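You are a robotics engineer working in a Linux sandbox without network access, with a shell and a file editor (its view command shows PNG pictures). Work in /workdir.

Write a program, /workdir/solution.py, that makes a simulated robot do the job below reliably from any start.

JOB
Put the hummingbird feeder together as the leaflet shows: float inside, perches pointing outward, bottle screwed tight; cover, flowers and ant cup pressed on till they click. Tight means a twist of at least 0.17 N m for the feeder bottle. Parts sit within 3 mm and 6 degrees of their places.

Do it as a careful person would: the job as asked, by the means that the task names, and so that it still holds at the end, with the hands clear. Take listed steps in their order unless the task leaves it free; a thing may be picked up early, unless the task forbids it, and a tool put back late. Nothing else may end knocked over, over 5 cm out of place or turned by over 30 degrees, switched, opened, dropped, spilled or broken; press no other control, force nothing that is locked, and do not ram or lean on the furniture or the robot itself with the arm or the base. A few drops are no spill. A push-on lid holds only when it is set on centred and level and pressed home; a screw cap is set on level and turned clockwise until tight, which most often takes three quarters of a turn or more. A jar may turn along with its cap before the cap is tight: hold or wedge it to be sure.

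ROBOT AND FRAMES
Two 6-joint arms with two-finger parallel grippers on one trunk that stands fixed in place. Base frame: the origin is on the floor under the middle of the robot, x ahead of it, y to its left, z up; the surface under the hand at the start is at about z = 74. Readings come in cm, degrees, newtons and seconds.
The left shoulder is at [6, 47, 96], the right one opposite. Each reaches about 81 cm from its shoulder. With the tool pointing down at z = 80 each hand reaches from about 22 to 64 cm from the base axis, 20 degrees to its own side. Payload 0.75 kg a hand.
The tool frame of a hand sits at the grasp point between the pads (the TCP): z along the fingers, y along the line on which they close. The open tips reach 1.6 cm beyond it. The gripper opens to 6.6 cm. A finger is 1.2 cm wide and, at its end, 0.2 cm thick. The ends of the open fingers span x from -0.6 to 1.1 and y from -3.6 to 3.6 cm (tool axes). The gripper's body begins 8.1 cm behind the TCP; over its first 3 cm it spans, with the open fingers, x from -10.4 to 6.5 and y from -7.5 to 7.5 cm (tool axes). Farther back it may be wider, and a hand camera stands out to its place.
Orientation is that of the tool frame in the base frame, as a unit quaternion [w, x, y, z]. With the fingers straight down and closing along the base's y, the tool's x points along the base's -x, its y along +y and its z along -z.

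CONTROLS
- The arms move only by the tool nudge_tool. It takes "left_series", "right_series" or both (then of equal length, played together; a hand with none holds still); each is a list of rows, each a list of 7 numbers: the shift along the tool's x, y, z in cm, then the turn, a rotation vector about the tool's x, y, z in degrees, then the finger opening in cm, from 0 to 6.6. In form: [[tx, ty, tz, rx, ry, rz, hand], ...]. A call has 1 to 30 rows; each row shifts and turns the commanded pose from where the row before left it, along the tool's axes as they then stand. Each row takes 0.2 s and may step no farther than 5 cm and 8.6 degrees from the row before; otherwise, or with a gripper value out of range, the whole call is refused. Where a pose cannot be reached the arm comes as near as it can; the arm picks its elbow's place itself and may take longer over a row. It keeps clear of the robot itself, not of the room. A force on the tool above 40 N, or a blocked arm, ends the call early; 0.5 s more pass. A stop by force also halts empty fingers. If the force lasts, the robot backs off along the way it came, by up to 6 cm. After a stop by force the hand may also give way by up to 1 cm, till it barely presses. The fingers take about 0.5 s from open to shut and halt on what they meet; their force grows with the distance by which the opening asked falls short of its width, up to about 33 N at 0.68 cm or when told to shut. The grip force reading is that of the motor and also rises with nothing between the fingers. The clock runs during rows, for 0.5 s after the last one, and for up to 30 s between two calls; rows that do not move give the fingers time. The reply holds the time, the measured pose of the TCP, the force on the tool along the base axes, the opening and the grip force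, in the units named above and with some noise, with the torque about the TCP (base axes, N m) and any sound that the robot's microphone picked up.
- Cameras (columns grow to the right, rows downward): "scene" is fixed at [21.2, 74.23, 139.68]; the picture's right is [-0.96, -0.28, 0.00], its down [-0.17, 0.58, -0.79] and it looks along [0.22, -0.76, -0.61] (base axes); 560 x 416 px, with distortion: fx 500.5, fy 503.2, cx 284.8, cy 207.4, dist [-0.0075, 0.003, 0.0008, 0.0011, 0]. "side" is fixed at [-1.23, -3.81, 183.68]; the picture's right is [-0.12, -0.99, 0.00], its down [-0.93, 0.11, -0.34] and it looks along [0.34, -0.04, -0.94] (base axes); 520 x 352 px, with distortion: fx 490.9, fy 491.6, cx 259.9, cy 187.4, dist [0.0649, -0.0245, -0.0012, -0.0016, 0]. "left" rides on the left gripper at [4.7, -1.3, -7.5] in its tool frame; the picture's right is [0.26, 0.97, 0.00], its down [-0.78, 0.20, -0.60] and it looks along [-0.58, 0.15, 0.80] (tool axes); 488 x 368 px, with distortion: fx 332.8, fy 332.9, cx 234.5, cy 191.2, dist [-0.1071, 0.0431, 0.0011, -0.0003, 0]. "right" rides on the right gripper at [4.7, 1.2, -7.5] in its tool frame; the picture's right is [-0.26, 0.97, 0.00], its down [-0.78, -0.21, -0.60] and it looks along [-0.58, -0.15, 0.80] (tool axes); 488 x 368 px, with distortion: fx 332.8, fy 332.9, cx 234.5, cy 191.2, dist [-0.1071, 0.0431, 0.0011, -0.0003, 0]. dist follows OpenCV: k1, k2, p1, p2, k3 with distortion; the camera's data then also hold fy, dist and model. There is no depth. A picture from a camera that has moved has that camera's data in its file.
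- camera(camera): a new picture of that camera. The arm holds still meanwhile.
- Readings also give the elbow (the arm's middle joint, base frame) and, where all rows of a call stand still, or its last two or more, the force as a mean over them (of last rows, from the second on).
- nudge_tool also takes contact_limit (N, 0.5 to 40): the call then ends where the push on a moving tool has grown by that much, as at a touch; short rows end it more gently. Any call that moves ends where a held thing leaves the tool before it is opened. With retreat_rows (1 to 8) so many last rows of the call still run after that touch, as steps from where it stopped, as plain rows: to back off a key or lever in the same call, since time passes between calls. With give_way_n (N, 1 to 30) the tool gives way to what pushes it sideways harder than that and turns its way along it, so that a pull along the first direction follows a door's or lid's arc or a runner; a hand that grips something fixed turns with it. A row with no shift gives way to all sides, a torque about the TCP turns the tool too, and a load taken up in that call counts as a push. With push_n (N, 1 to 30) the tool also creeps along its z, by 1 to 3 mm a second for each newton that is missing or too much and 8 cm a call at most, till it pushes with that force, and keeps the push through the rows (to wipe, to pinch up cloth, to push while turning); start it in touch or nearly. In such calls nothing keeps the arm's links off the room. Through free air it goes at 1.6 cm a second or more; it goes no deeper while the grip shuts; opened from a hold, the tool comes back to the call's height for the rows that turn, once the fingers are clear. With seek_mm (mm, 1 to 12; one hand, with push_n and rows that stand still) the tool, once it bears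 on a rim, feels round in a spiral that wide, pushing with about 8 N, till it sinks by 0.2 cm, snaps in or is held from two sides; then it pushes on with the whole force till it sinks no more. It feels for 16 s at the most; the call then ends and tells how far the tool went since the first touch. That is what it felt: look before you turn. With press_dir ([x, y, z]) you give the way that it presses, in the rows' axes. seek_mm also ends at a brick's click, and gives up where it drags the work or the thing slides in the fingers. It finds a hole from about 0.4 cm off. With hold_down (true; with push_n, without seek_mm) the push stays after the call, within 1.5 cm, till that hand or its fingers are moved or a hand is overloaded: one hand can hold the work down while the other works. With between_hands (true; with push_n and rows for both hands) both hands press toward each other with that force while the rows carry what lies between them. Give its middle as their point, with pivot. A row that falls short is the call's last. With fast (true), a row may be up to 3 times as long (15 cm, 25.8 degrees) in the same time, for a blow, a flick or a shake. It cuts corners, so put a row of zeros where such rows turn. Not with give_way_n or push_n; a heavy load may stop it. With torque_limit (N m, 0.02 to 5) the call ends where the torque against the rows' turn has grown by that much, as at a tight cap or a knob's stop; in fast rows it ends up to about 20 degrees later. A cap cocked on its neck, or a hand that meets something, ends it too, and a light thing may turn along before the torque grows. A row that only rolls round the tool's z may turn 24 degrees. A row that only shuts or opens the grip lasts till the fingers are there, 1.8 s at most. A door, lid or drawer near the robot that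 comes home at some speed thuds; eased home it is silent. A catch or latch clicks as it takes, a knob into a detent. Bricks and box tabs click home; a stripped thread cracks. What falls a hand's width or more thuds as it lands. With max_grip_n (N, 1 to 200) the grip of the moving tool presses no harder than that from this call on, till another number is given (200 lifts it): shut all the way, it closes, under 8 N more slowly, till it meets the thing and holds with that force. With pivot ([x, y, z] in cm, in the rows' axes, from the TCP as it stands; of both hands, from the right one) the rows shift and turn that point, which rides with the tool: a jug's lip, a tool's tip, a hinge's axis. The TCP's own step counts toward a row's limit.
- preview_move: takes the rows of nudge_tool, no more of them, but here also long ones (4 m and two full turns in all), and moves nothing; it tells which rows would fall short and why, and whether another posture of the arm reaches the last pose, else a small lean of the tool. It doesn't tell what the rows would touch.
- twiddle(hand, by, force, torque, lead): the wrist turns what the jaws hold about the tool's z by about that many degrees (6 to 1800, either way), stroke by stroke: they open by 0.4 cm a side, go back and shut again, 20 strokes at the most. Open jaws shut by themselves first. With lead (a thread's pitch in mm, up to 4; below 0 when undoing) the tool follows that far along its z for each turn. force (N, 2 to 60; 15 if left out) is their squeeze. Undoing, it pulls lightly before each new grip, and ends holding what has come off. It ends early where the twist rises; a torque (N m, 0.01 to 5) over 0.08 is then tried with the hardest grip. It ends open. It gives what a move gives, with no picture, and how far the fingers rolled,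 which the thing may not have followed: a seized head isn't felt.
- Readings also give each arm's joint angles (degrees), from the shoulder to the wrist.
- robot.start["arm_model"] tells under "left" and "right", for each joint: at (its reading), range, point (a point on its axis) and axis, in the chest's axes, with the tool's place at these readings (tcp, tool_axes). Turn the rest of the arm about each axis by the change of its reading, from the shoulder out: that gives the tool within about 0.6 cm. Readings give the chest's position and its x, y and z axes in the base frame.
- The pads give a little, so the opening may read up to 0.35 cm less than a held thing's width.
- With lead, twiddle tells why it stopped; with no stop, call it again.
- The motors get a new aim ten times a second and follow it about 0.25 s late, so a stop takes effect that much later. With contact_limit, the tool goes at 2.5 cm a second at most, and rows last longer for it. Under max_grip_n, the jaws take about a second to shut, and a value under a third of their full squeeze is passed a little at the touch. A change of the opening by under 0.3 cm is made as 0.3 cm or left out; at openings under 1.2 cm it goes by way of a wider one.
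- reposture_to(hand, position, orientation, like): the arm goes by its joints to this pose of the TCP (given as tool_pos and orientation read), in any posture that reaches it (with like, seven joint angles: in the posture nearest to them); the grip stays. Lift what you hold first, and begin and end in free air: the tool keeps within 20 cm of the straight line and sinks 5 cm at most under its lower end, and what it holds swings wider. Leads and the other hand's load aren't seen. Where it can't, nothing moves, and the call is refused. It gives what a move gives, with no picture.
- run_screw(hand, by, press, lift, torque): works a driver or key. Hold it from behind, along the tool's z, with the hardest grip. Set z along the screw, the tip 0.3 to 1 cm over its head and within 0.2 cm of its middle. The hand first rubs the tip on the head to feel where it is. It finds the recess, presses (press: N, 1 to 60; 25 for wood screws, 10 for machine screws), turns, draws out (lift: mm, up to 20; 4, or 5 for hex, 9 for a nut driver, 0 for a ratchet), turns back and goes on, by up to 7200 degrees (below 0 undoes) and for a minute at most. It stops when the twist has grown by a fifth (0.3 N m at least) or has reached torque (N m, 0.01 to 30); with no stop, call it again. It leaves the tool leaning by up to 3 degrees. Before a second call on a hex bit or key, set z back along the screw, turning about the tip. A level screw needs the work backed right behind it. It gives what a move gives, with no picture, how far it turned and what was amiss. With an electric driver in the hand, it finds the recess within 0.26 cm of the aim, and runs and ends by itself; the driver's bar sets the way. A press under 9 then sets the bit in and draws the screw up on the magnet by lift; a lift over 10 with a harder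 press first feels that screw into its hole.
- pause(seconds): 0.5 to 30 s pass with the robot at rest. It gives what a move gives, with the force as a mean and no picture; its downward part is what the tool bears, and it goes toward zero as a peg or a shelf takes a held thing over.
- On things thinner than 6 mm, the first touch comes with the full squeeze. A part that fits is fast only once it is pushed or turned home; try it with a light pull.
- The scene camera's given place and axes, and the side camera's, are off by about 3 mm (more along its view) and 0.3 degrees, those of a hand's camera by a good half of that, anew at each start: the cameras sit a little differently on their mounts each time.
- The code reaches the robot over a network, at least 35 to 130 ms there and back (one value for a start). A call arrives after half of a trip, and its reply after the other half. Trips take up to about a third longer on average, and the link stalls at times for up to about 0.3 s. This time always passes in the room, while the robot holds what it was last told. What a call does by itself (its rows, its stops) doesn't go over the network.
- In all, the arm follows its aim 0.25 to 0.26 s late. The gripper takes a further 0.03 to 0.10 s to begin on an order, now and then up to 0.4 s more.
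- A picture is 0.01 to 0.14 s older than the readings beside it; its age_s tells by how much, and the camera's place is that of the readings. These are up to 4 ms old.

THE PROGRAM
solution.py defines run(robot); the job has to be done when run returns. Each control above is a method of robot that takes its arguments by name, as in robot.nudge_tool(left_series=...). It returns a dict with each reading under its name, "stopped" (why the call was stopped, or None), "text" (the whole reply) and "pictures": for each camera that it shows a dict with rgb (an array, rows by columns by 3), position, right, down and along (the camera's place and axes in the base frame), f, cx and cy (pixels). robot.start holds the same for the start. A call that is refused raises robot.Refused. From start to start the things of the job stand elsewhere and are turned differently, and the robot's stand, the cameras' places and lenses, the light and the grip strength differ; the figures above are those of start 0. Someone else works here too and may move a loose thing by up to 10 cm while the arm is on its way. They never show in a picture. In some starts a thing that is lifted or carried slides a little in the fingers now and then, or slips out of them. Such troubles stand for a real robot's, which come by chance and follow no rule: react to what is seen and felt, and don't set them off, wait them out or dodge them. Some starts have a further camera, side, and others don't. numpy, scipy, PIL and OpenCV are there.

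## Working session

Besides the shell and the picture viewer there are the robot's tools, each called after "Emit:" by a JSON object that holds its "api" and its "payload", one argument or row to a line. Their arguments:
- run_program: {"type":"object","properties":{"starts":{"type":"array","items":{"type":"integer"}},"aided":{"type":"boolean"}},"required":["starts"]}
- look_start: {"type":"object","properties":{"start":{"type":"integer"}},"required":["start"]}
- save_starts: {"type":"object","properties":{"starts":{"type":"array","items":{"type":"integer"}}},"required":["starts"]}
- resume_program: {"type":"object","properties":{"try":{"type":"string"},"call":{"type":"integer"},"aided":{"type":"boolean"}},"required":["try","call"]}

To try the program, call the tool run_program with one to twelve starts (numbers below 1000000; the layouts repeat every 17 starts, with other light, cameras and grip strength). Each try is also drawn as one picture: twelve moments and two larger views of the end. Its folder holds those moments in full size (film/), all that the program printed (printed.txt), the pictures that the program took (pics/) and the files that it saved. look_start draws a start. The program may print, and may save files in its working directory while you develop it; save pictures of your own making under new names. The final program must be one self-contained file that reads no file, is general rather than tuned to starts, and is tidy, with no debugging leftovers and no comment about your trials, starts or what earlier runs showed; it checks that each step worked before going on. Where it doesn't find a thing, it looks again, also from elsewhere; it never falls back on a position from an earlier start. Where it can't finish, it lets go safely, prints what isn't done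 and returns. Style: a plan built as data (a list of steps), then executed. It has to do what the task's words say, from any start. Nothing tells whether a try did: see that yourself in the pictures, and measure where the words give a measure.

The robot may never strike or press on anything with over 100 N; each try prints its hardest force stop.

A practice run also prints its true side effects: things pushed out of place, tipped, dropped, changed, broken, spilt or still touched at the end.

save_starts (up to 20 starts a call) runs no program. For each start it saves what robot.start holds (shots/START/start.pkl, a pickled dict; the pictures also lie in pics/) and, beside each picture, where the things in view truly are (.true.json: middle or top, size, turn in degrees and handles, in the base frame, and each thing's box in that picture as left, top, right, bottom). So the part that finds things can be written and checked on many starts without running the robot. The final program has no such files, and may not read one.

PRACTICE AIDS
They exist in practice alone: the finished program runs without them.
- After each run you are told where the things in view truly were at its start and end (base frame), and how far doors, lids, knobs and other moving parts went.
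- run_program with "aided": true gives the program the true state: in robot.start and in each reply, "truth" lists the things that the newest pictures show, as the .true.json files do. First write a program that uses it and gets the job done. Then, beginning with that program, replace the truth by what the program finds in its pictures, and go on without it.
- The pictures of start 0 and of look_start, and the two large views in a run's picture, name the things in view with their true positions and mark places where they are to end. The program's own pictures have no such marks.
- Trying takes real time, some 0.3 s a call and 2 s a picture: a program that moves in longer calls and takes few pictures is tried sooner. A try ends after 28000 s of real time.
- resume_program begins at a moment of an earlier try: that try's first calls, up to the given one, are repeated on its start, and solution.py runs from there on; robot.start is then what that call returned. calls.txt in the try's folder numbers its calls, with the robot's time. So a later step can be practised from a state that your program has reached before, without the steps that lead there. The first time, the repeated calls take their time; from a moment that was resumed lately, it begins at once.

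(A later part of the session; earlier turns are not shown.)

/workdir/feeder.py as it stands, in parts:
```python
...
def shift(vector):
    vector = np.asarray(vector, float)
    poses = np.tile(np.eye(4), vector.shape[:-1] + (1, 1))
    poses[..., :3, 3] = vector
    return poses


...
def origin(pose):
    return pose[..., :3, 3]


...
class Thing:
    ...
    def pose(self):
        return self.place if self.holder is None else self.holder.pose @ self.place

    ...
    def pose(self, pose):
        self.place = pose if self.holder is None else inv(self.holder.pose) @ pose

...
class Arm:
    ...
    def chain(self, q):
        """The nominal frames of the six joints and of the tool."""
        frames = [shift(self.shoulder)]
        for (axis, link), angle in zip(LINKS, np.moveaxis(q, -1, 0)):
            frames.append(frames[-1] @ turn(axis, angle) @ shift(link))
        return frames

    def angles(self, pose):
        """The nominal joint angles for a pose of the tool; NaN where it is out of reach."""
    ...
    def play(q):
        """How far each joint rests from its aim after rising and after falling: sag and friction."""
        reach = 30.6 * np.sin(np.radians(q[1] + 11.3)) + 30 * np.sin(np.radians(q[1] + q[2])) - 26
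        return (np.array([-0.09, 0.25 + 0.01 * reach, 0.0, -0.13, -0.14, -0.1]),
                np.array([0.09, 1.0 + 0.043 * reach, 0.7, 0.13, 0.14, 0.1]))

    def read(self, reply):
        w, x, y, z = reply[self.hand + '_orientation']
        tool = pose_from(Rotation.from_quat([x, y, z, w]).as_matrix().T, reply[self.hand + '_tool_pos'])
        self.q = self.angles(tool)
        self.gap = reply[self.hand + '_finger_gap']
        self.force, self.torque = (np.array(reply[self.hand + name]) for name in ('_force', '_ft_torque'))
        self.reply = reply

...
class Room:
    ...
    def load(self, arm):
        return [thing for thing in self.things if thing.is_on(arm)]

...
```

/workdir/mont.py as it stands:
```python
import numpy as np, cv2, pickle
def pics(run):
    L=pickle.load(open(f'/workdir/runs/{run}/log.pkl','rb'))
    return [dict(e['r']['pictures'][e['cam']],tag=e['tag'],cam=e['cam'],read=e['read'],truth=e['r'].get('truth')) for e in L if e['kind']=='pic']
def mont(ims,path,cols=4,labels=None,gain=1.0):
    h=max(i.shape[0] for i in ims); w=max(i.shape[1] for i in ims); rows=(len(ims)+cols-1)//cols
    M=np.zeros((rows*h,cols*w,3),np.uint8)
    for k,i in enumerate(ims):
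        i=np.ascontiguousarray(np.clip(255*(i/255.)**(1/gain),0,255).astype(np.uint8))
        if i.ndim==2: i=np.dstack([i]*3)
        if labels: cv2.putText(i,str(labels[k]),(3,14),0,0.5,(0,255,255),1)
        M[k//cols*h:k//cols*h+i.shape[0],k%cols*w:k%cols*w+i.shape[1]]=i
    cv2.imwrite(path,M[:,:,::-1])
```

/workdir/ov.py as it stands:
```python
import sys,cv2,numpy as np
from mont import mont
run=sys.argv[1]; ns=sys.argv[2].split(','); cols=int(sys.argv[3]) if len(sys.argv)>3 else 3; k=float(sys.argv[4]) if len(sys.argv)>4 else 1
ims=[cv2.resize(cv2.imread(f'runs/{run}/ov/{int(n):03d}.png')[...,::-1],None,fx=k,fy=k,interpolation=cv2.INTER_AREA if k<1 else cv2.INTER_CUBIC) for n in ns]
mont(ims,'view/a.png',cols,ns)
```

```bash
cd /workdir; grep -E "STEP|MOVE|PRINT|SINK|STROKE|False|FAIL|send|sits" runs/016_start13/log.txt | grep -v "locate.*False" | cut -c1-200 | sed 's/ cpu=[0-9]*//' | head -120
```

```text
[0 t=0] STEP 0 find the parts
[69 t=118] STEP 1 set the float on its pin
[69 t=118] MOVE next_move 0.2 float left w 1.45 tilts 0 0 from [44.93 10.82 74.9 ] up [-0. -0.  1.] to [29.52  0.85 74.4 ] 
[96 t=153] SINK 0.13 snapped False 0:0.07,-0.11,1.94/2 0:0.03,-0.01,1.72/0 0:0.03,0.04,1.31/0 0:-0.02,0.12,0.78/1 0:0.04,-0.03,0.33/1 0:0.10,-0.12,0.16/1 0:0.10,-0.12,0.13/4 0:0.11,-0.13,0.13/5
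[99 t=155] sits float 0.95 [ 0.  0.  0.  0. -0.  0.] share 0.94 pts 131
[99 t=155] STEP 2 press the cover on
[99 t=155] MOVE next_move 0.0 cover left w 3.9 tilts 0 0 from [32.46 24.22 75.55] up [0. 0. 1.] to [29.54  0.78 75.98] 
[128 t=190] SINK -0.03 snapped True 0:-0.02,-0.04,0.48/0 0:0.05,-0.11,0.15/8 0:0.07,-0.13,0.15/8 3:0.08,-0.14,0.13/13 7:0.08,-0.15,0.12/17 10:0.08,-0.15,0.12/17 14:0.09,-0.16,0.11/21 17:0.07,-0
[132 t=195] STEP 3 stand the feeder where the flowers reach it
[132 t=195] MOVE better_site inf
[132 t=195] STEP 4 press flower 1 on
[132 t=195] MOVE next_move 0.4 flower left w 2.48 tilts 7 7 from [45.67  5.16 75.23] up [-0.  0.  1.] to [33.59  2.42 76.24] 
[162 t=236] SINK -0.13 snapped True 0:-0.06,0.06,0.95/1 0:-0.19,0.19,0.78/1 0:0.03,-0.03,0.72/1 1:0.07,-0.05,0.48/0 1:0.06,-0.02,0.44/1 3:0.07,-0.05,0.24/0 3:0.04,-0.01,0.01/3 3:0.06,-0.04,-0.0
[164 t=239] STEP 5 press flower 2 on
[164 t=239] MOVE next_move 0.1 flower left w 2.48 tilts 0 0 from [21.51 21.46 75.23] up [ 0. -0.  1.] to [27.72  4.53 76.33] 
[191 t=272] SINK -0.05 snapped True 0:0.14,0.10,1.22/1 0:0.18,0.02,0.96/0 0:0.06,0.08,0.70/0 0:0.08,-0.07,0.50/0 0:0.08,-0.06,0.33/1 0:0.08,0.01,0.18/1 0:0.09,-0.08,0.09/5 0:0.10,-0.11,0.08/7 3
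[193 t=275] STEP 6 press flower 3 on
[193 t=275] MOVE next_move 0.1 flower left w 2.48 tilts 0 0 from [40.8  41.91 75.23] up [-0.  0.  1.] to [25.62 -1.06 76.22] 
[220 t=305] SINK -0.01 snapped True 0:-0.13,0.07,0.91/0 0:-0.09,-0.02,0.86/1 1:-0.10,0.01,0.64/1 1:-0.14,0.12,0.35/0 1:-0.16,0.16,0.13/3 1:-0.12,0.10,0.11/6 5:-0.12,0.04,0.09/12 8:-0.12,0.04,0.
[222 t=308] STEP 7 press flower 4 on
[222 t=308] MOVE next_move 0.7 flower left w 2.48 tilts 8 7 from [26.7  46.03 75.23] up [-0.  0.  1.] to [31.28 -3.38 76.19] 
[251 t=339] SINK 0.01 snapped True 0:0.08,-0.17,1.03/1 1:0.06,-0.10,0.78/1 1:-0.00,-0.06,0.58/0 1:-0.03,0.04,0.21/1 1:0.04,-0.06,0.13/6 1:0.10,-0.18,0.13/7 5:0.15,-0.27,0.08/12 8:0.15,-0.26,0.0
[253 t=342] STEP 8 stand the feeder where the other parts reach it
[253 t=342] MOVE better_site inf
[253 t=342] STEP 9 set perch 1 in, pointing outward
[253 t=342] MOVE next_move 1.9 perch right w 1.3 tilts 13 25 from [ 43.33 -30.16  74.54] up [-0.62  0.    0.79] to [26.43  7.44 76.64] 
[277 t=374] SINK 1.22 snapped False 0:0.04,0.01,1.83/1 0:0.03,0.00,1.73/1 0:0.03,-0.06,1.44/1 0:-0.01,-0.10,1.23/5 0:-0.01,-0.09,1.22/5 1:0.05,0.02,1.22/8 0:0.05,0.04,1.23/4
[294 t=390] SINK 1.19 snapped False 0:0.04,-0.00,1.51/0 0:0.03,-0.02,1.47/1 1:-0.03,-0.10,1.19/4 1:-0.02,-0.06,1.18/6 5:0.09,0.14,1.19/10 0:0.07,0.16,1.20/1
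[309 t=404] SINK 1.15 snapped False 0:0.09,-0.10,1.72/1 0:0.16,-0.02,1.48/1 0:0.10,-0.15,1.17/7 0:0.10,-0.14,1.16/6 3:0.09,-0.07,1.15/8 0:0.09,-0.04,1.15/6
[334 t=428] SINK -0.11 snapped False 0:-0.06,0.14,1.18/2 0:-0.11,0.10,1.02/1 0:-0.16,0.01,0.49/1 0:-0.04,0.12,0.43/2 0:-0.04,0.07,0.31/4 0:0.01,0.15,0.30/4 1:0.03,0.17,0.28/4 3:0.03,0.16,0.25/4
[337 t=431] sits perch 0.89 [ 0.  0.  0. -0. -0. -0.] share 0.88 pts 105
[337 t=431] STEP 10 set perch 2 in, pointing outward
[337 t=431] MOVE next_move 2.0 perch right w 1.3 tilts 23 15 from [ 22.61 -36.82  74.54] up [-0.62 -0.    0.79] to [36.72  3.69 76.67] 
[351 t=448] measure_held perch False [0. 0. 0. 0. 0. 0.] share 0.32 pts 19
[351 t=448] PRINT   the perch is not between the fingers as it should be
[362 t=462] MOVE next_move 1.9 perch right w 1.3 tilts 22 15 from [ 47.88 -28.34  74.69] up [-0.61 -0.01  0.8 ] to [36.72  3.62 76.57] 
[377 t=479] measure_held perch False [ 0.  0.  0.  0.  0. -0.] share 0.29 pts 12
[377 t=479] PRINT   the perch is not between the fingers as it should be
[388 t=494] MOVE next_move 1.8 perch right w 1.3 tilts 18 20 from [ 49.88 -30.5   74.65] up [-0.62  0.01  0.79] to [36.7   3.64 76.59] 
[413 t=525] SINK 0.03 snapped False 0:0.11,0.06,1.90/1 0:0.14,-0.02,1.65/0 0:-0.02,0.02,1.33/-0 0:0.03,0.10,1.05/1 0:0.01,0.08,0.68/1 0:0.00,0.11,0.39/1 0:-0.02,-0.01,0.08/1 0:0.07,0.23,0.04/6 
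[416 t=527] sits perch 0.92 [ 0.  0.  0.  0.  0. -0.] share 0.96 pts 97
[416 t=527] STEP 11 set perch 3 in, pointing outward
[416 t=527] MOVE next_move 2.1 perch right w 1.3 tilts 23 15 from [ 40.45 -38.73  74.54] up [-0.62  0.    0.79] to [23.14 -2.34 76.64] 
[441 t=559] SINK 0.10 snapped False 0:-0.06,-0.03,1.39/1 0:-0.06,-0.04,1.21/1 0:-0.09,-0.07,1.02/1 0:-0.12,-0.16,0.58/1 0:-0.06,-0.08,0.45/1 0:-0.04,-0.05,0.30/1 0:-0.04,-0.05,0.16/2 0:-0.04,-0
[444 t=561] sits perch 0.77 [ 0.  0.  0. -0. -0.  0.] share 0.80 pts 95
[444 t=561] STEP 12 set perch 4 in, pointing outward
[444 t=561] MOVE next_move 5.9 perch right w 0.4 tilts 11 31 from [ 22.1  -23.95  74.54] up [-0.62 -0.    0.79] to [33.05 -6.12 76.57] 
[478 t=597] SINK 0.10 snapped False 0:0.00,-0.09,1.64/1 0:0.01,0.03,1.44/1 0:-0.01,0.04,1.36/0 0:0.02,0.01,1.18/1 0:-0.05,-0.10,0.90/1 0:-0.02,-0.08,0.63/1 0:0.02,-0.01,0.47/1 0:0.03,-0.01,0.45
[481 t=599] sits perch 0.91 [ 0.  0.  0.  0. -0.  0.] share 0.94 pts 135
[481 t=599] STEP 13 set the bottle into the neck
[481 t=599] MOVE next_move 9.5 bottle right w 5.2 tilts 7 8 from [46.61 -4.22 76.58] up [-1. -0. -0.] to [ 58.01 -39.91  76.6 ] RELAY
[497 t=627] MOVE next_move 5.1 bottle right w 5.2 tilts 45 45 from [ 52.31 -35.92  76.62] up [-1.    0.    0.01] to [29.99  0.42 77.95] 
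[525 t=665] SINK -0.06 snapped False 0:0.01,-0.06,0.74/1 0:0.02,0.08,0.67/1 0:-0.01,0.06,0.54/-0 0:0.01,0.08,0.51/-0 1:0.00,0.04,0.36/-0 1:0.12,0.09,0.26/1 1:0.12,0.09,0.24/0 3:0.11,0.09,0.21/2
[528 t=668] sits bottle 0 [ 0.  0.  0. -0. -0. -0.] share 0.98 pts 163
[530 t=670] sits bottle 0 [ 0.  0.  0. -0. -0. -0.] share 0.90 pts 141
[532 t=674] sits bottle 0.87 [0. 0. 0. 0. 0. 0.] share 0.85 pts 73
[532 t=674] STEP 14 screw the bottle tight
[542 t=698]   send left 24 {'torque_limit': 0.12} gap 5.02 F [0.8, -2.7, 13.8] T [-0.08, -0.11, 0.02] {'heard': 'pop'}
[544 t=700] STROKE 288 0.01 z 87.85
[555 t=724] STROKE 288 0.01 z 86.10
[566 t=748] STROKE 288 0.01 z 85.58
[574 t=763]   send left 24 {'torque_limit': 0.12} gap 5.02 F [-1.7, 2.5, 2.1] T [-0.15, 0.11, -0.02] {'stopped': 'stopped in row 3 (left hand): the torque grew by the amount asked; the commande
[730 t=885] STROKE 319 0.13 z 86.55
[737 t=899] PRINT   the fingers missed the bottle
[749 t=911]   send left 24 {'torque_limit': 0.12} gap 5.05 F [-0.2, 0.4, 4.6] T [0.09, -0.05, -0.06] {'stopped': 'stopped in row 2 (left hand): the torque grew by the amount asked; the commande
[917 t=1042] STROKE 324 0.11 z 87.31
[918 t=1044] PRINT   the bottle has a twist of 0.11 N m after 1506 degrees
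[924 t=1057] PRINT   the bottle has a twist of 0.00 N m after 1506 degrees
[928 t=1061] PRINT   the bottle has a twist of 0.00 N m after 1506 degrees
[932 t=1066] PRINT   the bottle has a twist of 0.00 N m after 1506 degrees
[936 t=1069] PRINT   the bottle has a twist of 0.00 N m after 1506 degrees
[936 t=1069] FAILED
```

```bash
cd /workdir; python ov.py 016_start6 290,293,305,307,309,312 3; ls -la --time-style=full-iso runs/016_start6/log.txt runs/016_start13/log.txt runs/016_start6/state_0.pkl runs/016_start13/state_0.pkl
```

```text
-rw-r--r-- 1 agent agent   23508 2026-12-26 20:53:59.355433097 +0000 runs/016_start13/log.txt
-rw-r--r-- 1 agent agent 2342102 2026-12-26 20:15:41.354696810 +0000 runs/016_start13/state_0.pkl
-rw-r--r-- 1 agent agent   24085 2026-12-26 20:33:48.059382006 +0000 runs/016_start6/log.txt
-rw-r--r-- 1 agent agent 2342100 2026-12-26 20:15:41.763336188 +0000 runs/016_start6/state_0.pkl
```

View /workdir/view/a.png

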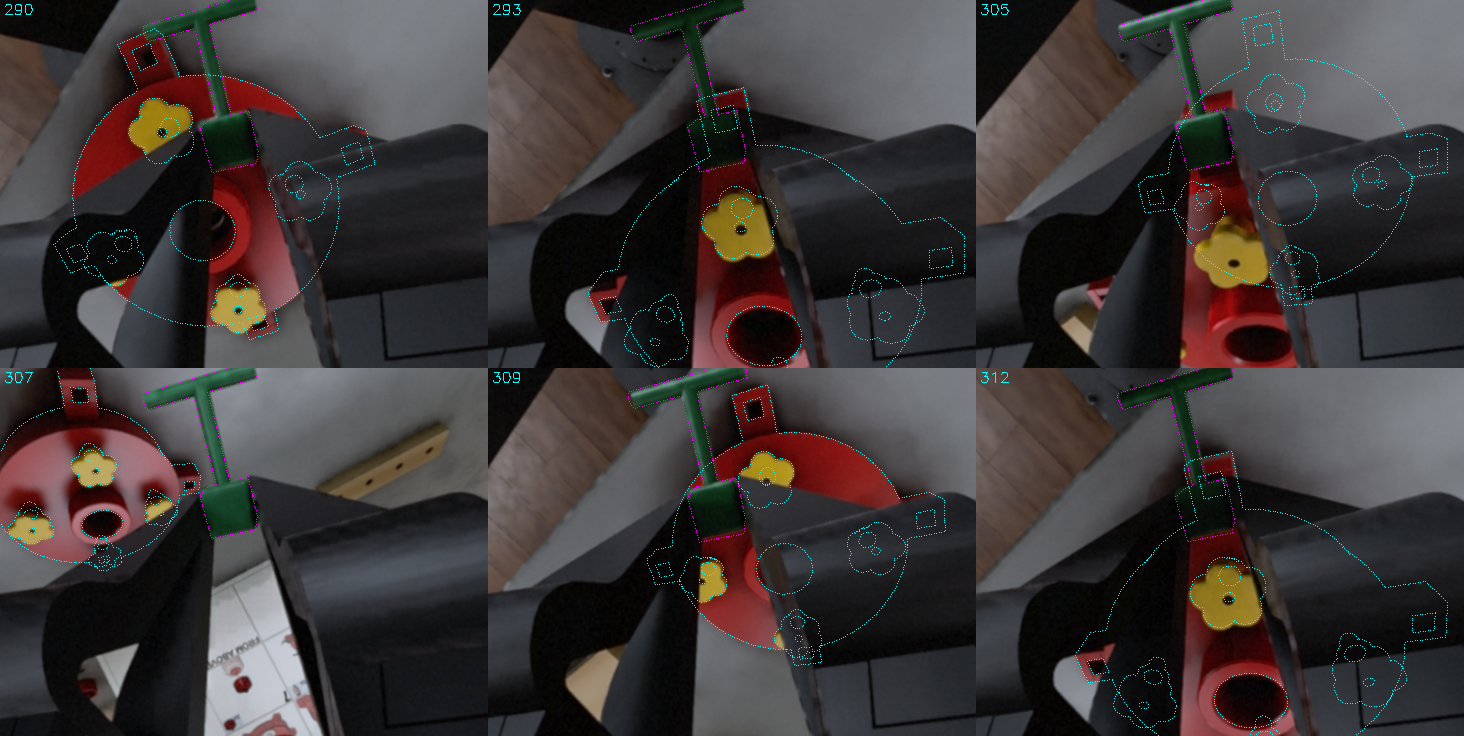

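```bash
cd /workdir; cat > cl.py <<'E'
"""cl.py run a b : compact list of calls"""
import sys; from dev import *; import feeder as F
from scipy.spatial.transform import Rotation as R
run=sys.argv[1]; a,b=int(sys.argv[2]),int(sys.argv[3])
for n,name,k,r,tag in load(run):
    if a<=n<=b:
        if name=='camera': print(n,'cam'); continue
        h='left' if 'left_series' in k else 'right'
        w,x,y,z=r[h+'_orientation']; ax=R.from_quat([x,y,z,w]).as_matrix()[:,2]
        rows=np.array(k[h+'_series'])
        print(n,h[0],len(rows),'p',np.array(r[h+'_tool_pos']),'ax',np.degrees(ax[:2]).round(1),'q',np.array(r[h+'_joint angles'])[[0,1,3,4,5,6]].round(0).astype(int),'g',r[h+'_finger_gap'],'F',r[h+'_force'],'T',r[h+'_ft_torque'],r.get('heard') or '',(r['stopped'] or '')[:22])
E
python cl.py 016_start13 533 560; python cl.py 016_start6 407 411;  python ov.py 016_start13 528,532,535,351 4; cp view/a.png view/b.png; python ov.py 016_start6 396,408,412,424 4; python - <<'E'
import cv2,numpy as np
cv2.imwrite('view/a.png',np.vstack([cv2.imread('view/b.png'),cv2.imread('view/a.png')]))
E
```

```text
533 r 22 p [ 30.55 -55.72 102.  ] ax [-0.2 -3.7] q [-17 -19 117  -4  81 -15] g 6.54 F [1.8, -1.2, 0.6] T [0.01, 0.07, -0.01]  
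534 l 24 p [37.52  0.65 98.14] ax [ -2.1 -16.7] q [ 52  34  56  12  78 157] g 6.59 F [-0.8, 2.5, -0.6] T [0.06, 0.05, -0.02]  
535 cam
536 l 7 p [30.19  0.12 93.24] ax [-1.1 -2.2] q [ 62  36  61   2  82 157] g 6.59 F [1.1, 0.4, 0.4] T [-0.03, 0.01, 0.04]  
537 l 5 p [30.39 -0.18 88.56] ax [-1.1 -2.2] q [ 62  39  65   2  75 157] g 6.59 F [1.0, -0.9, 1.0] T [0.07, 0.02, -0.03]  
538 l 1 p [30.38 -0.16 88.28] ax [-1.1 -2.2] q [ 62  39  65   2  74 157] g 6.59 F [0.5, -1.1, 1.0] T [0.0, 0.06, -0.01]  
539 l 1 p [30.35 -0.16 88.25] ax [-1.1 -2.1] q [ 62  39  65   2  74 157] g 5.04 F [0.0, -0.7, 4.7] T [-0.01, -0.28, 0.04]  
540 l 2 p [30.35 -0.16 88.24] ax [-1.1 -2.1] q [ 62  39  65   2  74 157] g 5.04 F [-3.4, 4.2, 10.8] T [-0.16, -0.5, 0.03]  
541 l 2 p [30.33 -0.18 88.23] ax [-0.9 -2. ] q [ 62  39  65   2  74 157] g 5.04 F [-3.2, 3.1, 16.7] T [-0.05, 0.16, 0.0]  
542 l 24 p [30.53 -0.26 87.94] ax [-0.9 -2. ] q [  62   40   65    2   74 -131] g 5.02 F [0.8, -2.7, 13.8] T [-0.08, -0.11, 0.02] pop 
543 l 2 p [30.53 -0.26 87.94] ax [-0.9 -2. ] q [  62   40   65    2   74 -131] g 5.02 F [-0.7, 0.9, 12.0] T [-0.05, -0.03, -0.02]  
544 l 1 p [30.56 -0.28 87.95] ax [-0.8 -2.1] q [  62   40   65    2   74 -131] g 6.59 F [1.6, -2.0, 0.0] T [0.04, 0.06, -0.02]  
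545 l 30 p [30.19  0.3  86.57] ax [-1.9 -0.5] q [ 62  40  66   2  74 109] g 6.59 F [2.6, -4.2, -0.4] T [0.06, -0.01, -0.01]  
546 l 6 p [30.17  0.29 86.82] ax [-1.8 -0.5] q [ 62  40  66   2  74 157] g 6.59 F [2.0, -4.0, -0.3] T [0.0, 0.0, -0.01]  
547 l 1 p [30.37 -0.12 86.57] ax [-1.2 -2. ] q [ 62  40  66   2  72 157] g 6.59 F [1.8, -3.8, -0.1] T [0.08, -0.01, 0.0]  
548 l 1 p [30.4  -0.06 86.51] ax [-0.9 -2.1] q [ 62  40  67   2  72 157] g 5.04 F [2.3, -3.2, 0.3] T [-0.03, 0.03, 0.01]  
549 l 2 p [30.4  -0.05 86.49] ax [-0.9 -2.1] q [ 62  40  67   2  72 157] g 5.04 F [0.4, -0.5, 6.1] T [0.09, 0.34, 0.0]  
550 l 2 p [30.45 -0.05 86.46] ax [-1.1 -2.3] q [ 62  40  67   2  72 157] g 5.04 F [-0.6, 1.0, 14.3] T [0.14, 0.54, -0.08]  
551 l 2 p [30.46 -0.06 86.45] ax [-1.1 -2.3] q [ 62  40  67   2  72 157] g 5.04 F [-0.6, 4.1, 15.8] T [0.02, 0.16, 0.01]  
552 l 2 p [30.47 -0.07 86.45] ax [-1.2 -2.2] q [ 62  40  67   2  72 157] g 5.04 F [-2.3, 5.2, 18.4] T [-0.27, 0.17, 0.01]  
553 l 24 p [30.4  -0.21 86.19] ax [-1.1 -2. ] q [  62   40   67    2   72 -130] g 5.04 F [-2.6, 4.0, 16.3] T [-0.34, -0.21, 0.02]  
554 l 2 p [30.4  -0.22 86.18] ax [-1.3 -1.8] q [  62   41   66    2   72 -130] g 5.04 F [-2.5, 5.4, 15.5] T [-0.3, -0.03, 0.0]  
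555 l 1 p [30.43 -0.22 86.2 ] ax [-1.2 -1.8] q [  62   41   66    2   72 -130] g 6.59 F [0.8, -0.8, 0.2] T [0.02, 0.03, 0.01]  
556 l 30 p [30.22  0.37 85.78] ax [-1.7 -0.4] q [ 62  41  67   2  73 109] g 6.59 F [1.2, -2.1, -1.6] T [-0.07, 0.0, 0.0]  
557 l 6 p [30.24  0.25 86.3 ] ax [-1.6 -0.7] q [ 62  40  67   2  73 156] g 6.59 F [1.1, -2.5, -1.9] T [0.04, 0.02, -0.03]  
558 l 1 p [30.41 -0.02 85.97] ax [-0.9 -1.8] q [ 62  40  67   2  71 158] g 6.59 F [2.4, -5.2, -1.4] T [0.03, 0.06, 0.03]  
559 l 1 p [30.29 -0.06 85.95] ax [-0.9 -1.8] q [ 62  40  67   2  71 158] g 6.59 F [1.9, -3.9, 0.2] T [0.07, 0.03, 0.03]  
560 l 1 p [30.3  -0.08 85.95] ax [-0.8 -2.1] q [ 62  40  68   2  71 158] g 5.02 F [1.5, -2.8, -0.6] T [-0.05, -0.01, 0.03]  
407 r 6 p [ 46.52 -65.88  84.18] ax [-16.8   7.4] q [-25  40  74   0  85  98] g 2.59 F [-3.3, 0.5, -0.2] T [0.03, -0.07, -0.04]  
408 cam
409 r 9 p [ 50.53 -64.03  85.59] ax [11.4 11.7] q [-28  29  91  19  57  82] g 2.59 F [-2.7, 1.6, -0.5] T [-0.01, -0.08, -0.01]  stopped in row 9 (righ
410 r 7 p [ 51.36 -63.68  85.54] ax [13.3 11.6] q [-27  29  91  20  55  85] g 2.59 F [-1.1, 1.4, 0.6] T [-0.22, -0.02, -0.07]  stopped in row 6 (righ
411 r 7 p [ 51.16 -56.35  81.8 ] ax [ 8.4 17.7] q [-20  32  95  25  54  86] g 2.59 F [-0.4, -0.6, 0.7] T [-0.06, -0.03, 0.02]  
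```

View /workdir/view/a.png

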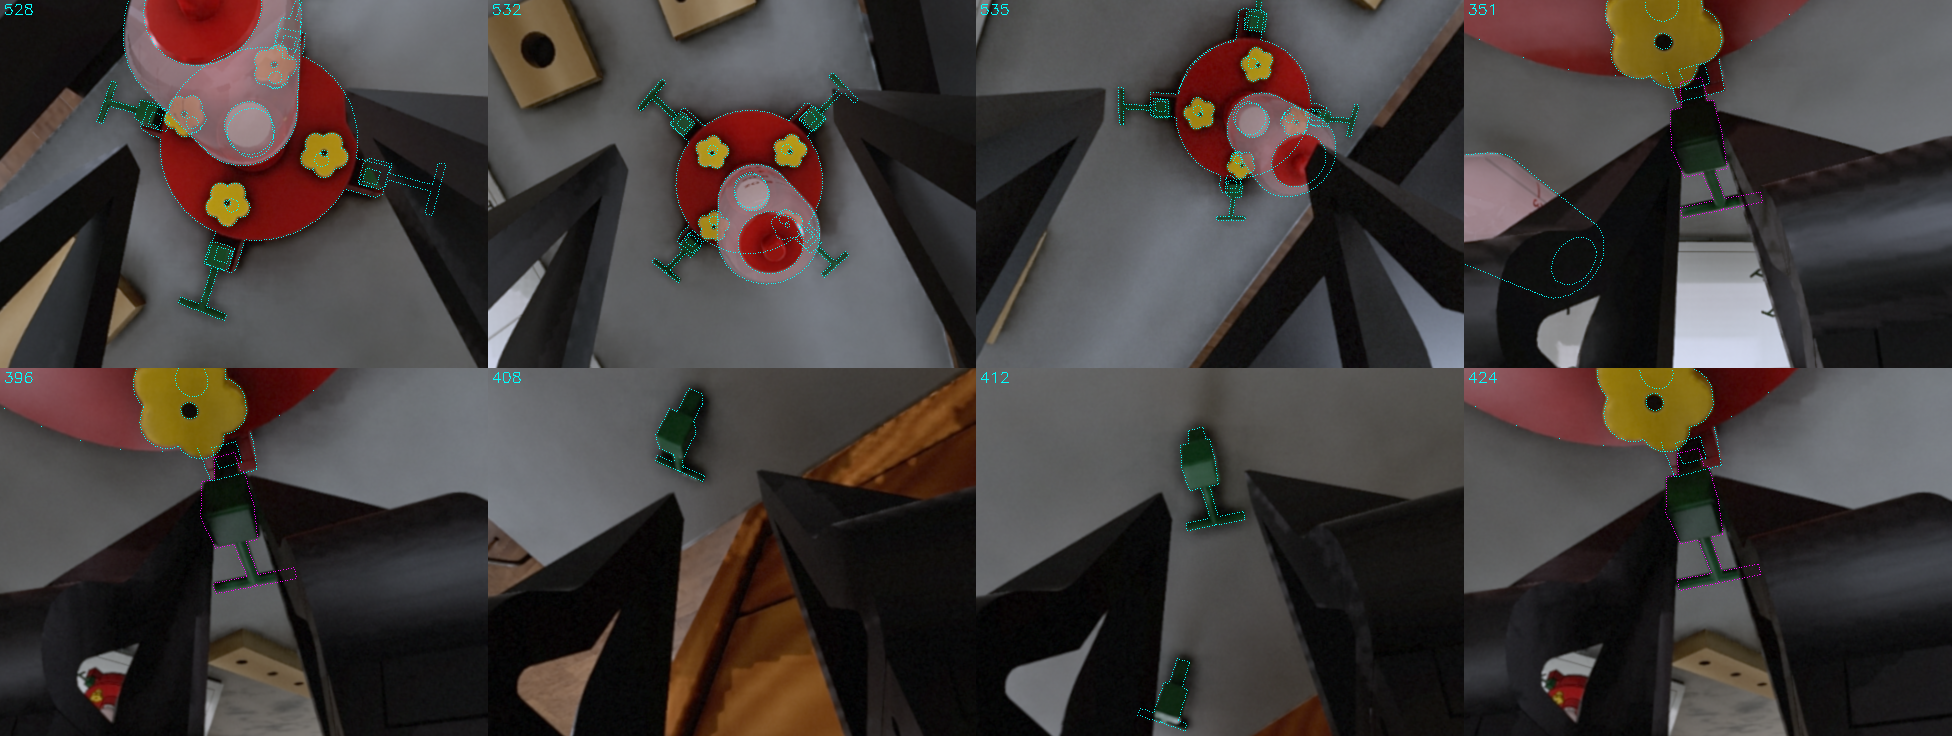

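```bash
cd /workdir; cat > rp.py <<'E'
"""replay commanded pose"""
import sys; from dev import *; import feeder as F; from feeder import *
import pickle
run=sys.argv[1]; a,b=int(sys.argv[2]),int(sys.argv[3]); hand=sys.argv[4]
class Rb: start=pickle.load(open('shots/%d/start.pkl'%(int(run.split('start')[1])%17),'rb'))
arm=Arm(Rb,hand); cmd=arm.chain(arm.q-np.mean(arm.play(arm.q),0))[-1]
for n,name,k,r,tag in load(run):
    if hand+'_series' not in k: continue
    rows=np.array(k[hand+'_series'])
    for row in rows: cmd=cmd@shift(row[:3])@rot(row[3:6])
    arm.read(r)
    if r['stopped']: cmd=arm.chain(arm.q)[-1]
    if a<=n<=b: print(n,len(rows),'q-cmd',arm.q-arm.angles(cmd),'play2',np.array(arm.play(arm.q))[:,1],'dz %.2f'%(arm.pose[2,3]-cmd[2,3]),'F',arm.force)
E
python rp.py 016_start13 534 560 left; python rp.py 016_start13 69 82 left; python - <<'E'
import cv2,numpy as np,glob
from mont import mont
ims=[cv2.imread(f'shots/{s}/pics/000_scene.png')[...,::-1] for s in (6,0,1,2,3,4,5,7,8,9,10,11,12,13,14,15,16)]
mont([cv2.resize(i[:250,:],None,fx=.62,fy=.62,interpolation=cv2.INTER_AREA) for i in ims],'view/a.png',5,[str(s) for s in (6,0,1,2,3,4,5,7,8,9,10,11,12,13,14,15,16)])
E
```

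```text
534 24 q-cmd [-0.12  0.72  0.98  0.01 -0.13  0.3 ] play2 [0.51 2.11] dz -1.28 F [-0.8  2.5 -0.6]
536 7 q-cmd [-0.08  0.03  1.59 -0.33 -1.14  0.11] play2 [0.51 2.13] dz -0.85 F [1.1 0.4 0.4]
537 5 q-cmd [-0.02  0.16  0.87 -0.46 -0.34  0.25] play2 [0.52 2.14] dz -0.60 F [ 1.  -0.9  1. ]
538 1 q-cmd [-0.02  0.27  0.71 -0.47 -0.35  0.27] play2 [0.52 2.14] dz -0.62 F [ 0.5 -1.1  1. ]
539 1 q-cmd [-0.08  0.37  0.59 -0.39 -0.18  0.11] play2 [0.52 2.14] dz -0.65 F [ 0.  -0.7  4.7]
540 2 q-cmd [-0.08 -0.46  0.5  -0.39 -0.2   0.11] play2 [0.52 2.14] dz 0.18 F [-3.4  4.2 10.8]
541 2 q-cmd [-0.21 -1.11  0.42 -0.12 -0.25 -0.08] play2 [0.52 2.14] dz 0.82 F [-3.2  3.1 16.7]
542 24 q-cmd [-0.06 -0.56 -0.01 -0.14 -0.35 -0.38] play2 [0.52 2.15] dz 0.53 F [ 0.8 -2.7 13.8]
543 2 q-cmd [-0.05 -0.56  0.18 -0.14 -0.35 -0.15] play2 [0.52 2.15] dz 0.43 F [-0.7  0.9 12. ]
544 1 q-cmd [-0.05 -0.62  0.27 -0.11 -0.54 -0.15] play2 [0.52 2.15] dz 0.44 F [ 1.6 -2.   0. ]
545 30 q-cmd [ 0.04  2.03  0.57 -0.16 -0.24  0.43] play2 [0.52 2.15] dz -2.17 F [ 2.6 -4.2 -0.4]
546 6 q-cmd [ 0.01  2.19  0.28 -0.06  0.1   0.36] play2 [0.52 2.15] dz -2.16 F [ 2.  -4.  -0.3]
547 1 q-cmd [ 0.1   2.09  0.16 -0.24  0.25  0.19] play2 [0.52 2.14] dz -2.03 F [ 1.8 -3.8 -0.1]
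548 1 q-cmd [ 0.09  1.91  0.61 -0.05 -0.19  0.13] play2 [0.52 2.14] dz -2.09 F [ 2.3 -3.2  0.3]
549 2 q-cmd [ 0.09 -0.09  0.57 -0.05 -0.24  0.06] play2 [0.52 2.14] dz -0.20 F [ 0.4 -0.5  6.1]
550 2 q-cmd [ 0.21 -0.72  0.52 -0.28 -0.32  0.1 ] play2 [0.52 2.14] dz 0.41 F [-0.6  1.  14.3]
551 2 q-cmd [ 0.1  -1.02  0.42 -0.28 -0.19  0.1 ] play2 [0.52 2.14] dz 0.73 F [-0.6  4.1 15.8]
552 2 q-cmd [ 0.11 -1.26  0.17 -0.32  0.02  0.13] play2 [0.52 2.14] dz 1.08 F [-2.3  5.2 18.4]
553 24 q-cmd [-0.09 -0.77 -0.21 -0.15  0.06 -0.43] play2 [0.52 2.15] dz 0.82 F [-2.6  4.  16.3]
554 2 q-cmd [-0.04 -0.58 -0.26 -0.27  0.43 -0.24] play2 [0.52 2.15] dz 0.67 F [-2.5  5.4 15.5]
555 1 q-cmd [-0.05 -0.61 -0.25 -0.18  0.38 -0.28] play2 [0.52 2.15] dz 0.69 F [ 0.8 -0.8  0.2]
556 30 q-cmd [ 0.13  2.03  1.23 -0.05 -0.36  0.23] play2 [0.52 2.15] dz -2.50 F [ 1.2 -2.1 -1.6]
557 6 q-cmd [ 0.14  2.17  1.03 -0.13 -0.29  0.54] play2 [0.52 2.15] dz -2.54 F [ 1.1 -2.5 -1.9]
558 1 q-cmd [ 0.22  2.09  0.52 -0.04 -0.12  0.16] play2 [0.52 2.14] dz -2.21 F [ 2.4 -5.2 -1.4]
559 1 q-cmd [ 0.2   2.06  0.62 -0.04 -0.05 -0.13] play2 [0.52 2.14] dz -2.23 F [ 1.9 -3.9  0.2]
560 1 q-cmd [ 0.21  1.92  0.88 -0.07 -0.43 -0.11] play2 [0.51 2.14] dz -2.23 F [ 1.5 -2.8 -0.6]
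70 30 q-cmd [ 0.03  0.93  0.41 -0.3   0.15  0.11] play2 [0.52 2.17] dz -1.07 F [-2.3  2.7 -0.1]
72 1 q-cmd [-0.22  2.62  0.38  0.13  0.41 -0.04] play2 [0.52 2.16] dz -2.67 F [ 0.3 -1.6 -1.4]
73 3 q-cmd [-0.09  0.3   0.5   0.1  -0.22  0.11] play2 [0.52 2.16] dz -0.53 F [-0.8 -0.8  1.2]
75 3 q-cmd [0.19 0.81 0.53 0.12 0.42 0.25] play2 [0.52 2.17] dz -1.02 F [-2.9  2.4  0.9]
76 1 q-cmd [ 0.15  0.77  0.59 -0.06  0.22  0.29] play2 [0.52 2.17] dz -1.01 F [-2.2  2.   1.5]
77 4 q-cmd [ 0.15  2.63  0.52 -0.17 -0.18  0.23] play2 [0.52 2.17] dz -2.74 F [ 0.   0.2 -1.6]
79 10 q-cmd [-0.04  2.19  0.02 -0.29 -0.13  0.13] play2 [0.5  2.09] dz -1.99 F [ 1.8 -3.7 -1.4]
81 2 q-cmd [-0.03  0.48  0.11  0.17  0.12 -0.07] play2 [0.51 2.11] dz -0.50 F [ 0.8 -0.4  1. ]
82 2 q-cmd [ 0.36  0.49  0.3   0.05 -0.23  0.02] play2 [0.51 2.11] dz -0.59 F [ 0.3 -0.6  0.9]
```

View /workdir/view/a.png

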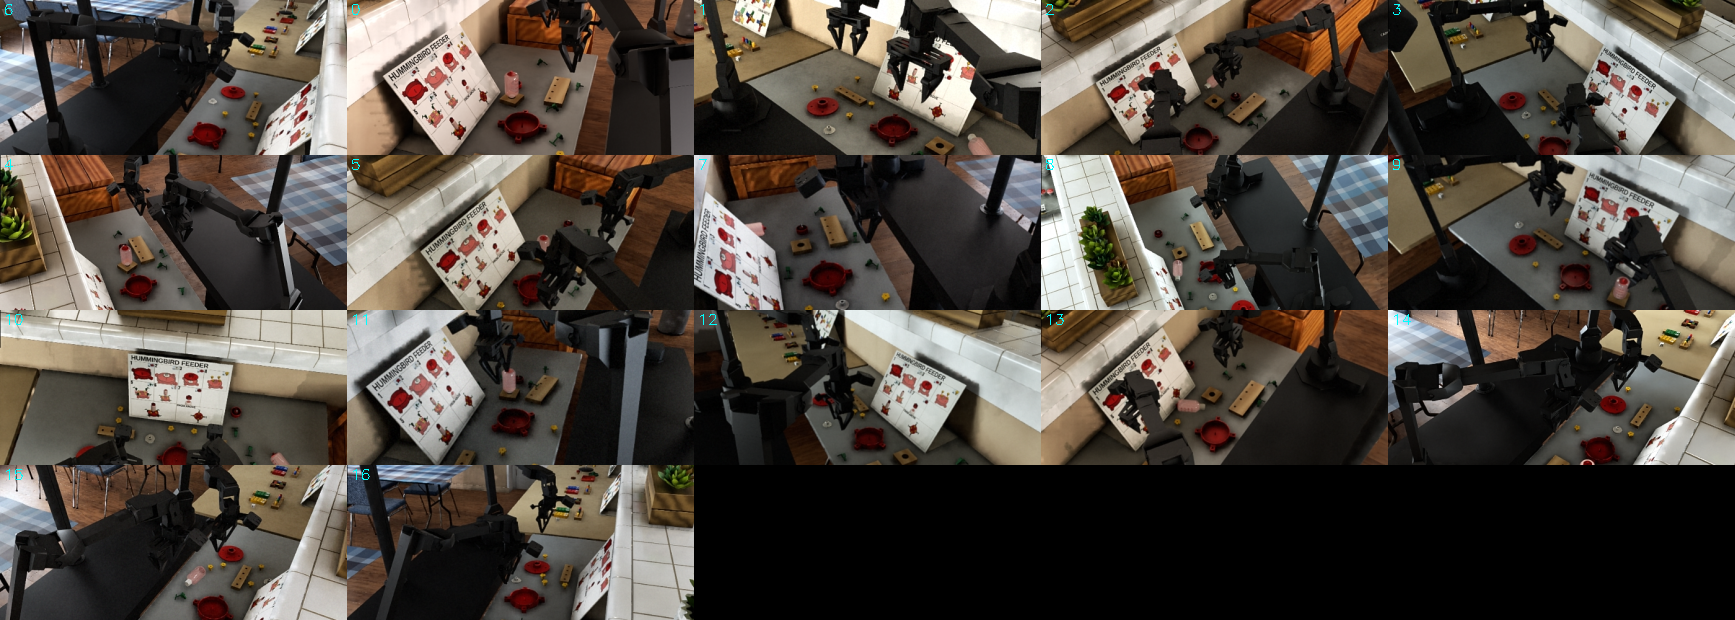

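```bash
cd /workdir; python - <<'E'
from dev import *; from feeder import *
import pickle
run='016_start6'; hand='right'
class Rb: start=pickle.load(open('shots/6/start.pkl','rb'))
arm=Arm(Rb,hand)
for n,name,k,r,tag in load(run):
    if hand+'_series' not in k: continue
    if 407<=n<=411:
        cmd=arm.chain(arm.q-np.mean(arm.play(arm.q),0))[-1]
        for row in np.array(k[hand+'_series']):
            cmd=cmd@shift(row[:3])@rot(row[3:6]); print('   ',origin(cmd),arm.angles(cmd).round(0))
        print(n,r['text'][:420], r['right_elbow'])
    arm.read(r)
E
ls runs/016_start6/film; grep -n "^409\|^410" runs/016_start6/calls.txt | cut -c1-300
```

```text
    [ 45.14 -62.33  82.41] [-30.  22. 111.  28.  43.  90.]
    [ 46.03 -62.49  82.55] [-29.  26. 103.  22.  51.  91.]
    [ 46.55 -63.02  82.74] [-28.  29.  96.  16.  60.  93.]
    [ 46.82 -63.88  83.08] [-27.  33.  88.  11.  68.  94.]
    [ 46.91 -64.99  83.61] [-26.  36.  80.   5.  77.  96.]
    [ 46.9  -66.25  84.4 ] [-25.  40.  73.  -1.  85.  97.]
407 clock: 551.8
left_tool_pos: [28.57, 55.03, 101.88]
left_orientation: [-0.028, 0.024, 0.999, 0.012]
left_force: [0.4, 0.2, -1.0]
left_ft_torque: [0.0, -0.01, 0.03]
left_finger_gap: 3.82
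left_grasp_force: 0.1
left_joint angles: [-17.7, -20.3, 0.0, 118.7, -2.4, 84.2, -20.2]
left_elbow: [1.39, 45.51, 126.2]
right_tool_pos: [46.52, -65.88, 84.18]
right_orientation: [-0.129, 0.864, 0.477, -0.099]
right_force: [-3.3, 0.5, - [27.5, -57.0, 115.3]
    [ 46.92 -66.07  85.32] [-25.  38.  74.  -0.  85.  97.]
    [ 46.92 -66.07  85.32] [-25.  38.  74.  -0.  85.  97.]
    [ 47.97 -64.01  84.6 ] [-24.  37.  78.   5.  79.  95.]
    [ 48.96 -62.04  84.1 ] [-23.  35.  82.  10.  73.  93.]
    [ 49.87 -60.21  83.77] [-23.  33.  86.  15.  67.  90.]
    [ 50.68 -58.58  83.6 ] [-22.  31.  90.  20.  61.  88.]
    [ 51.36 -57.2   83.54] [-21.  30.  95.  26.  55.  85.]
    [ 51.36 -57.2   83.54] [-21.  30.  95.  26.  55.  85.]
    [ 51.36 -57.2   83.54] [-21.  30.  95.  26.  55.  85.]
409 clock: 555.4
left_tool_pos: [28.56, 55.05, 101.88]
left_orientation: [-0.028, 0.024, 0.999, 0.012]
left_force: [0.1, 0.1, 0.2]
left_mean force: [0.72, 0.03, 0.08]
left_ft_torque: [-0.02, 0.02, -0.02]
left_finger_gap: 3.82
left_grasp_force: 0.0
left_joint angles: [-17.7, -20.3, 0.0, 118.7, -2.4, 84.2, -20.2]
left_elbow: [1.39, 45.51, 126.2]
right_tool_pos: [50.53, -64.03, 85.59]
right_orientation: [-0.039, 0.856, 0.49 [23.4, -56.12, 119.5]
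    [ 50.89 -64.22  86.71] [-28.  27.  91.  19.  57.  82.]
    [ 50.89 -64.22  86.71] [-28.  27.  91.  19.  57.  82.]
    [ 51.22 -61.81  85.13] [-25.  29.  92.  21.  56.  84.]
    [ 51.38 -59.4   83.58] [-23.  30.  93.  23.  55.  86.]
    [ 51.37 -57.01  82.07] [-21.  32.  94.  25.  54.  87.]
    [ 51.37 -57.01  82.07] [-21.  32.  94.  25.  54.  87.]
    [ 51.37 -57.01  82.07] [-21.  32.  94.  25.  54.  87.]
410 clock: 557.8
left_tool_pos: [28.57, 55.03, 101.88]
left_orientation: [-0.028, 0.024, 0.999, 0.012]
left_force: [0.6, -0.2, 0.2]
left_ft_torque: [-0.01, 0.02, -0.01]
left_finger_gap: 3.82
left_grasp_force: 0.0
left_joint angles: [-17.7, -20.3, 0.0, 118.7, -2.4, 84.2, -20.2]
left_elbow: [1.39, 45.51, 126.2]
right_tool_pos: [51.36, -63.68, 85.54]
right_orientation: [-0.033, 0.866, 0.475, 0.152]
right_force: [-1.1, 1.4,  [23.52, -55.91, 119.42]
    [ 51.72 -63.86  86.68] [-27.  27.  91.  20.  55.  85.]
    [ 51.72 -63.86  86.68] [-27.  27.  91.  20.  55.  85.]
    [ 51.77 -61.32  85.19] [-25.  29.  92.  22.  55.  85.]
    [ 51.64 -58.79  83.75] [-22.  30.  94.  23.  54.  86.]
    [ 51.35 -56.29  82.36] [-20.  31.  95.  25.  54.  86.]
    [ 51.35 -56.29  82.36] [-20.  31.  95.  25.  54.  86.]
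    [ 51.35 -56.29  82.36] [-20.  31.  95.  25.  54.  86.]
411 clock: 560.4
left_tool_pos: [28.57, 55.03, 101.88]
left_orientation: [-0.028, 0.024, 0.999, 0.012]
left_force: [0.7, -0.1, -0.1]
left_mean force: [-0.28, 0.18, -0.17]
left_ft_torque: [-0.02, 0.02, -0.01]
left_finger_gap: 3.82
left_grasp_force: 0.0
left_joint angles: [-17.7, -20.3, 0.0, 118.7, -2.4, 84.2, -20.2]
left_elbow: [1.39, 45.51, 126.2]
right_tool_pos: [51.16, -56.35, 81.8]
right_orientation: [-0.099, 0.855, 0 [25.62, -54.19, 118.39]
00_0s.png
01_27s.png
02_53s.png
03_82s.png
04_111s.png
05_155s.png
06_204s.png
07_266s.png
08_333s.png
09_414s.png
10_512s.png
11_625s.png
409:409 555.4 s nudge_tool
410:410 557.8 s nudge_tool
```

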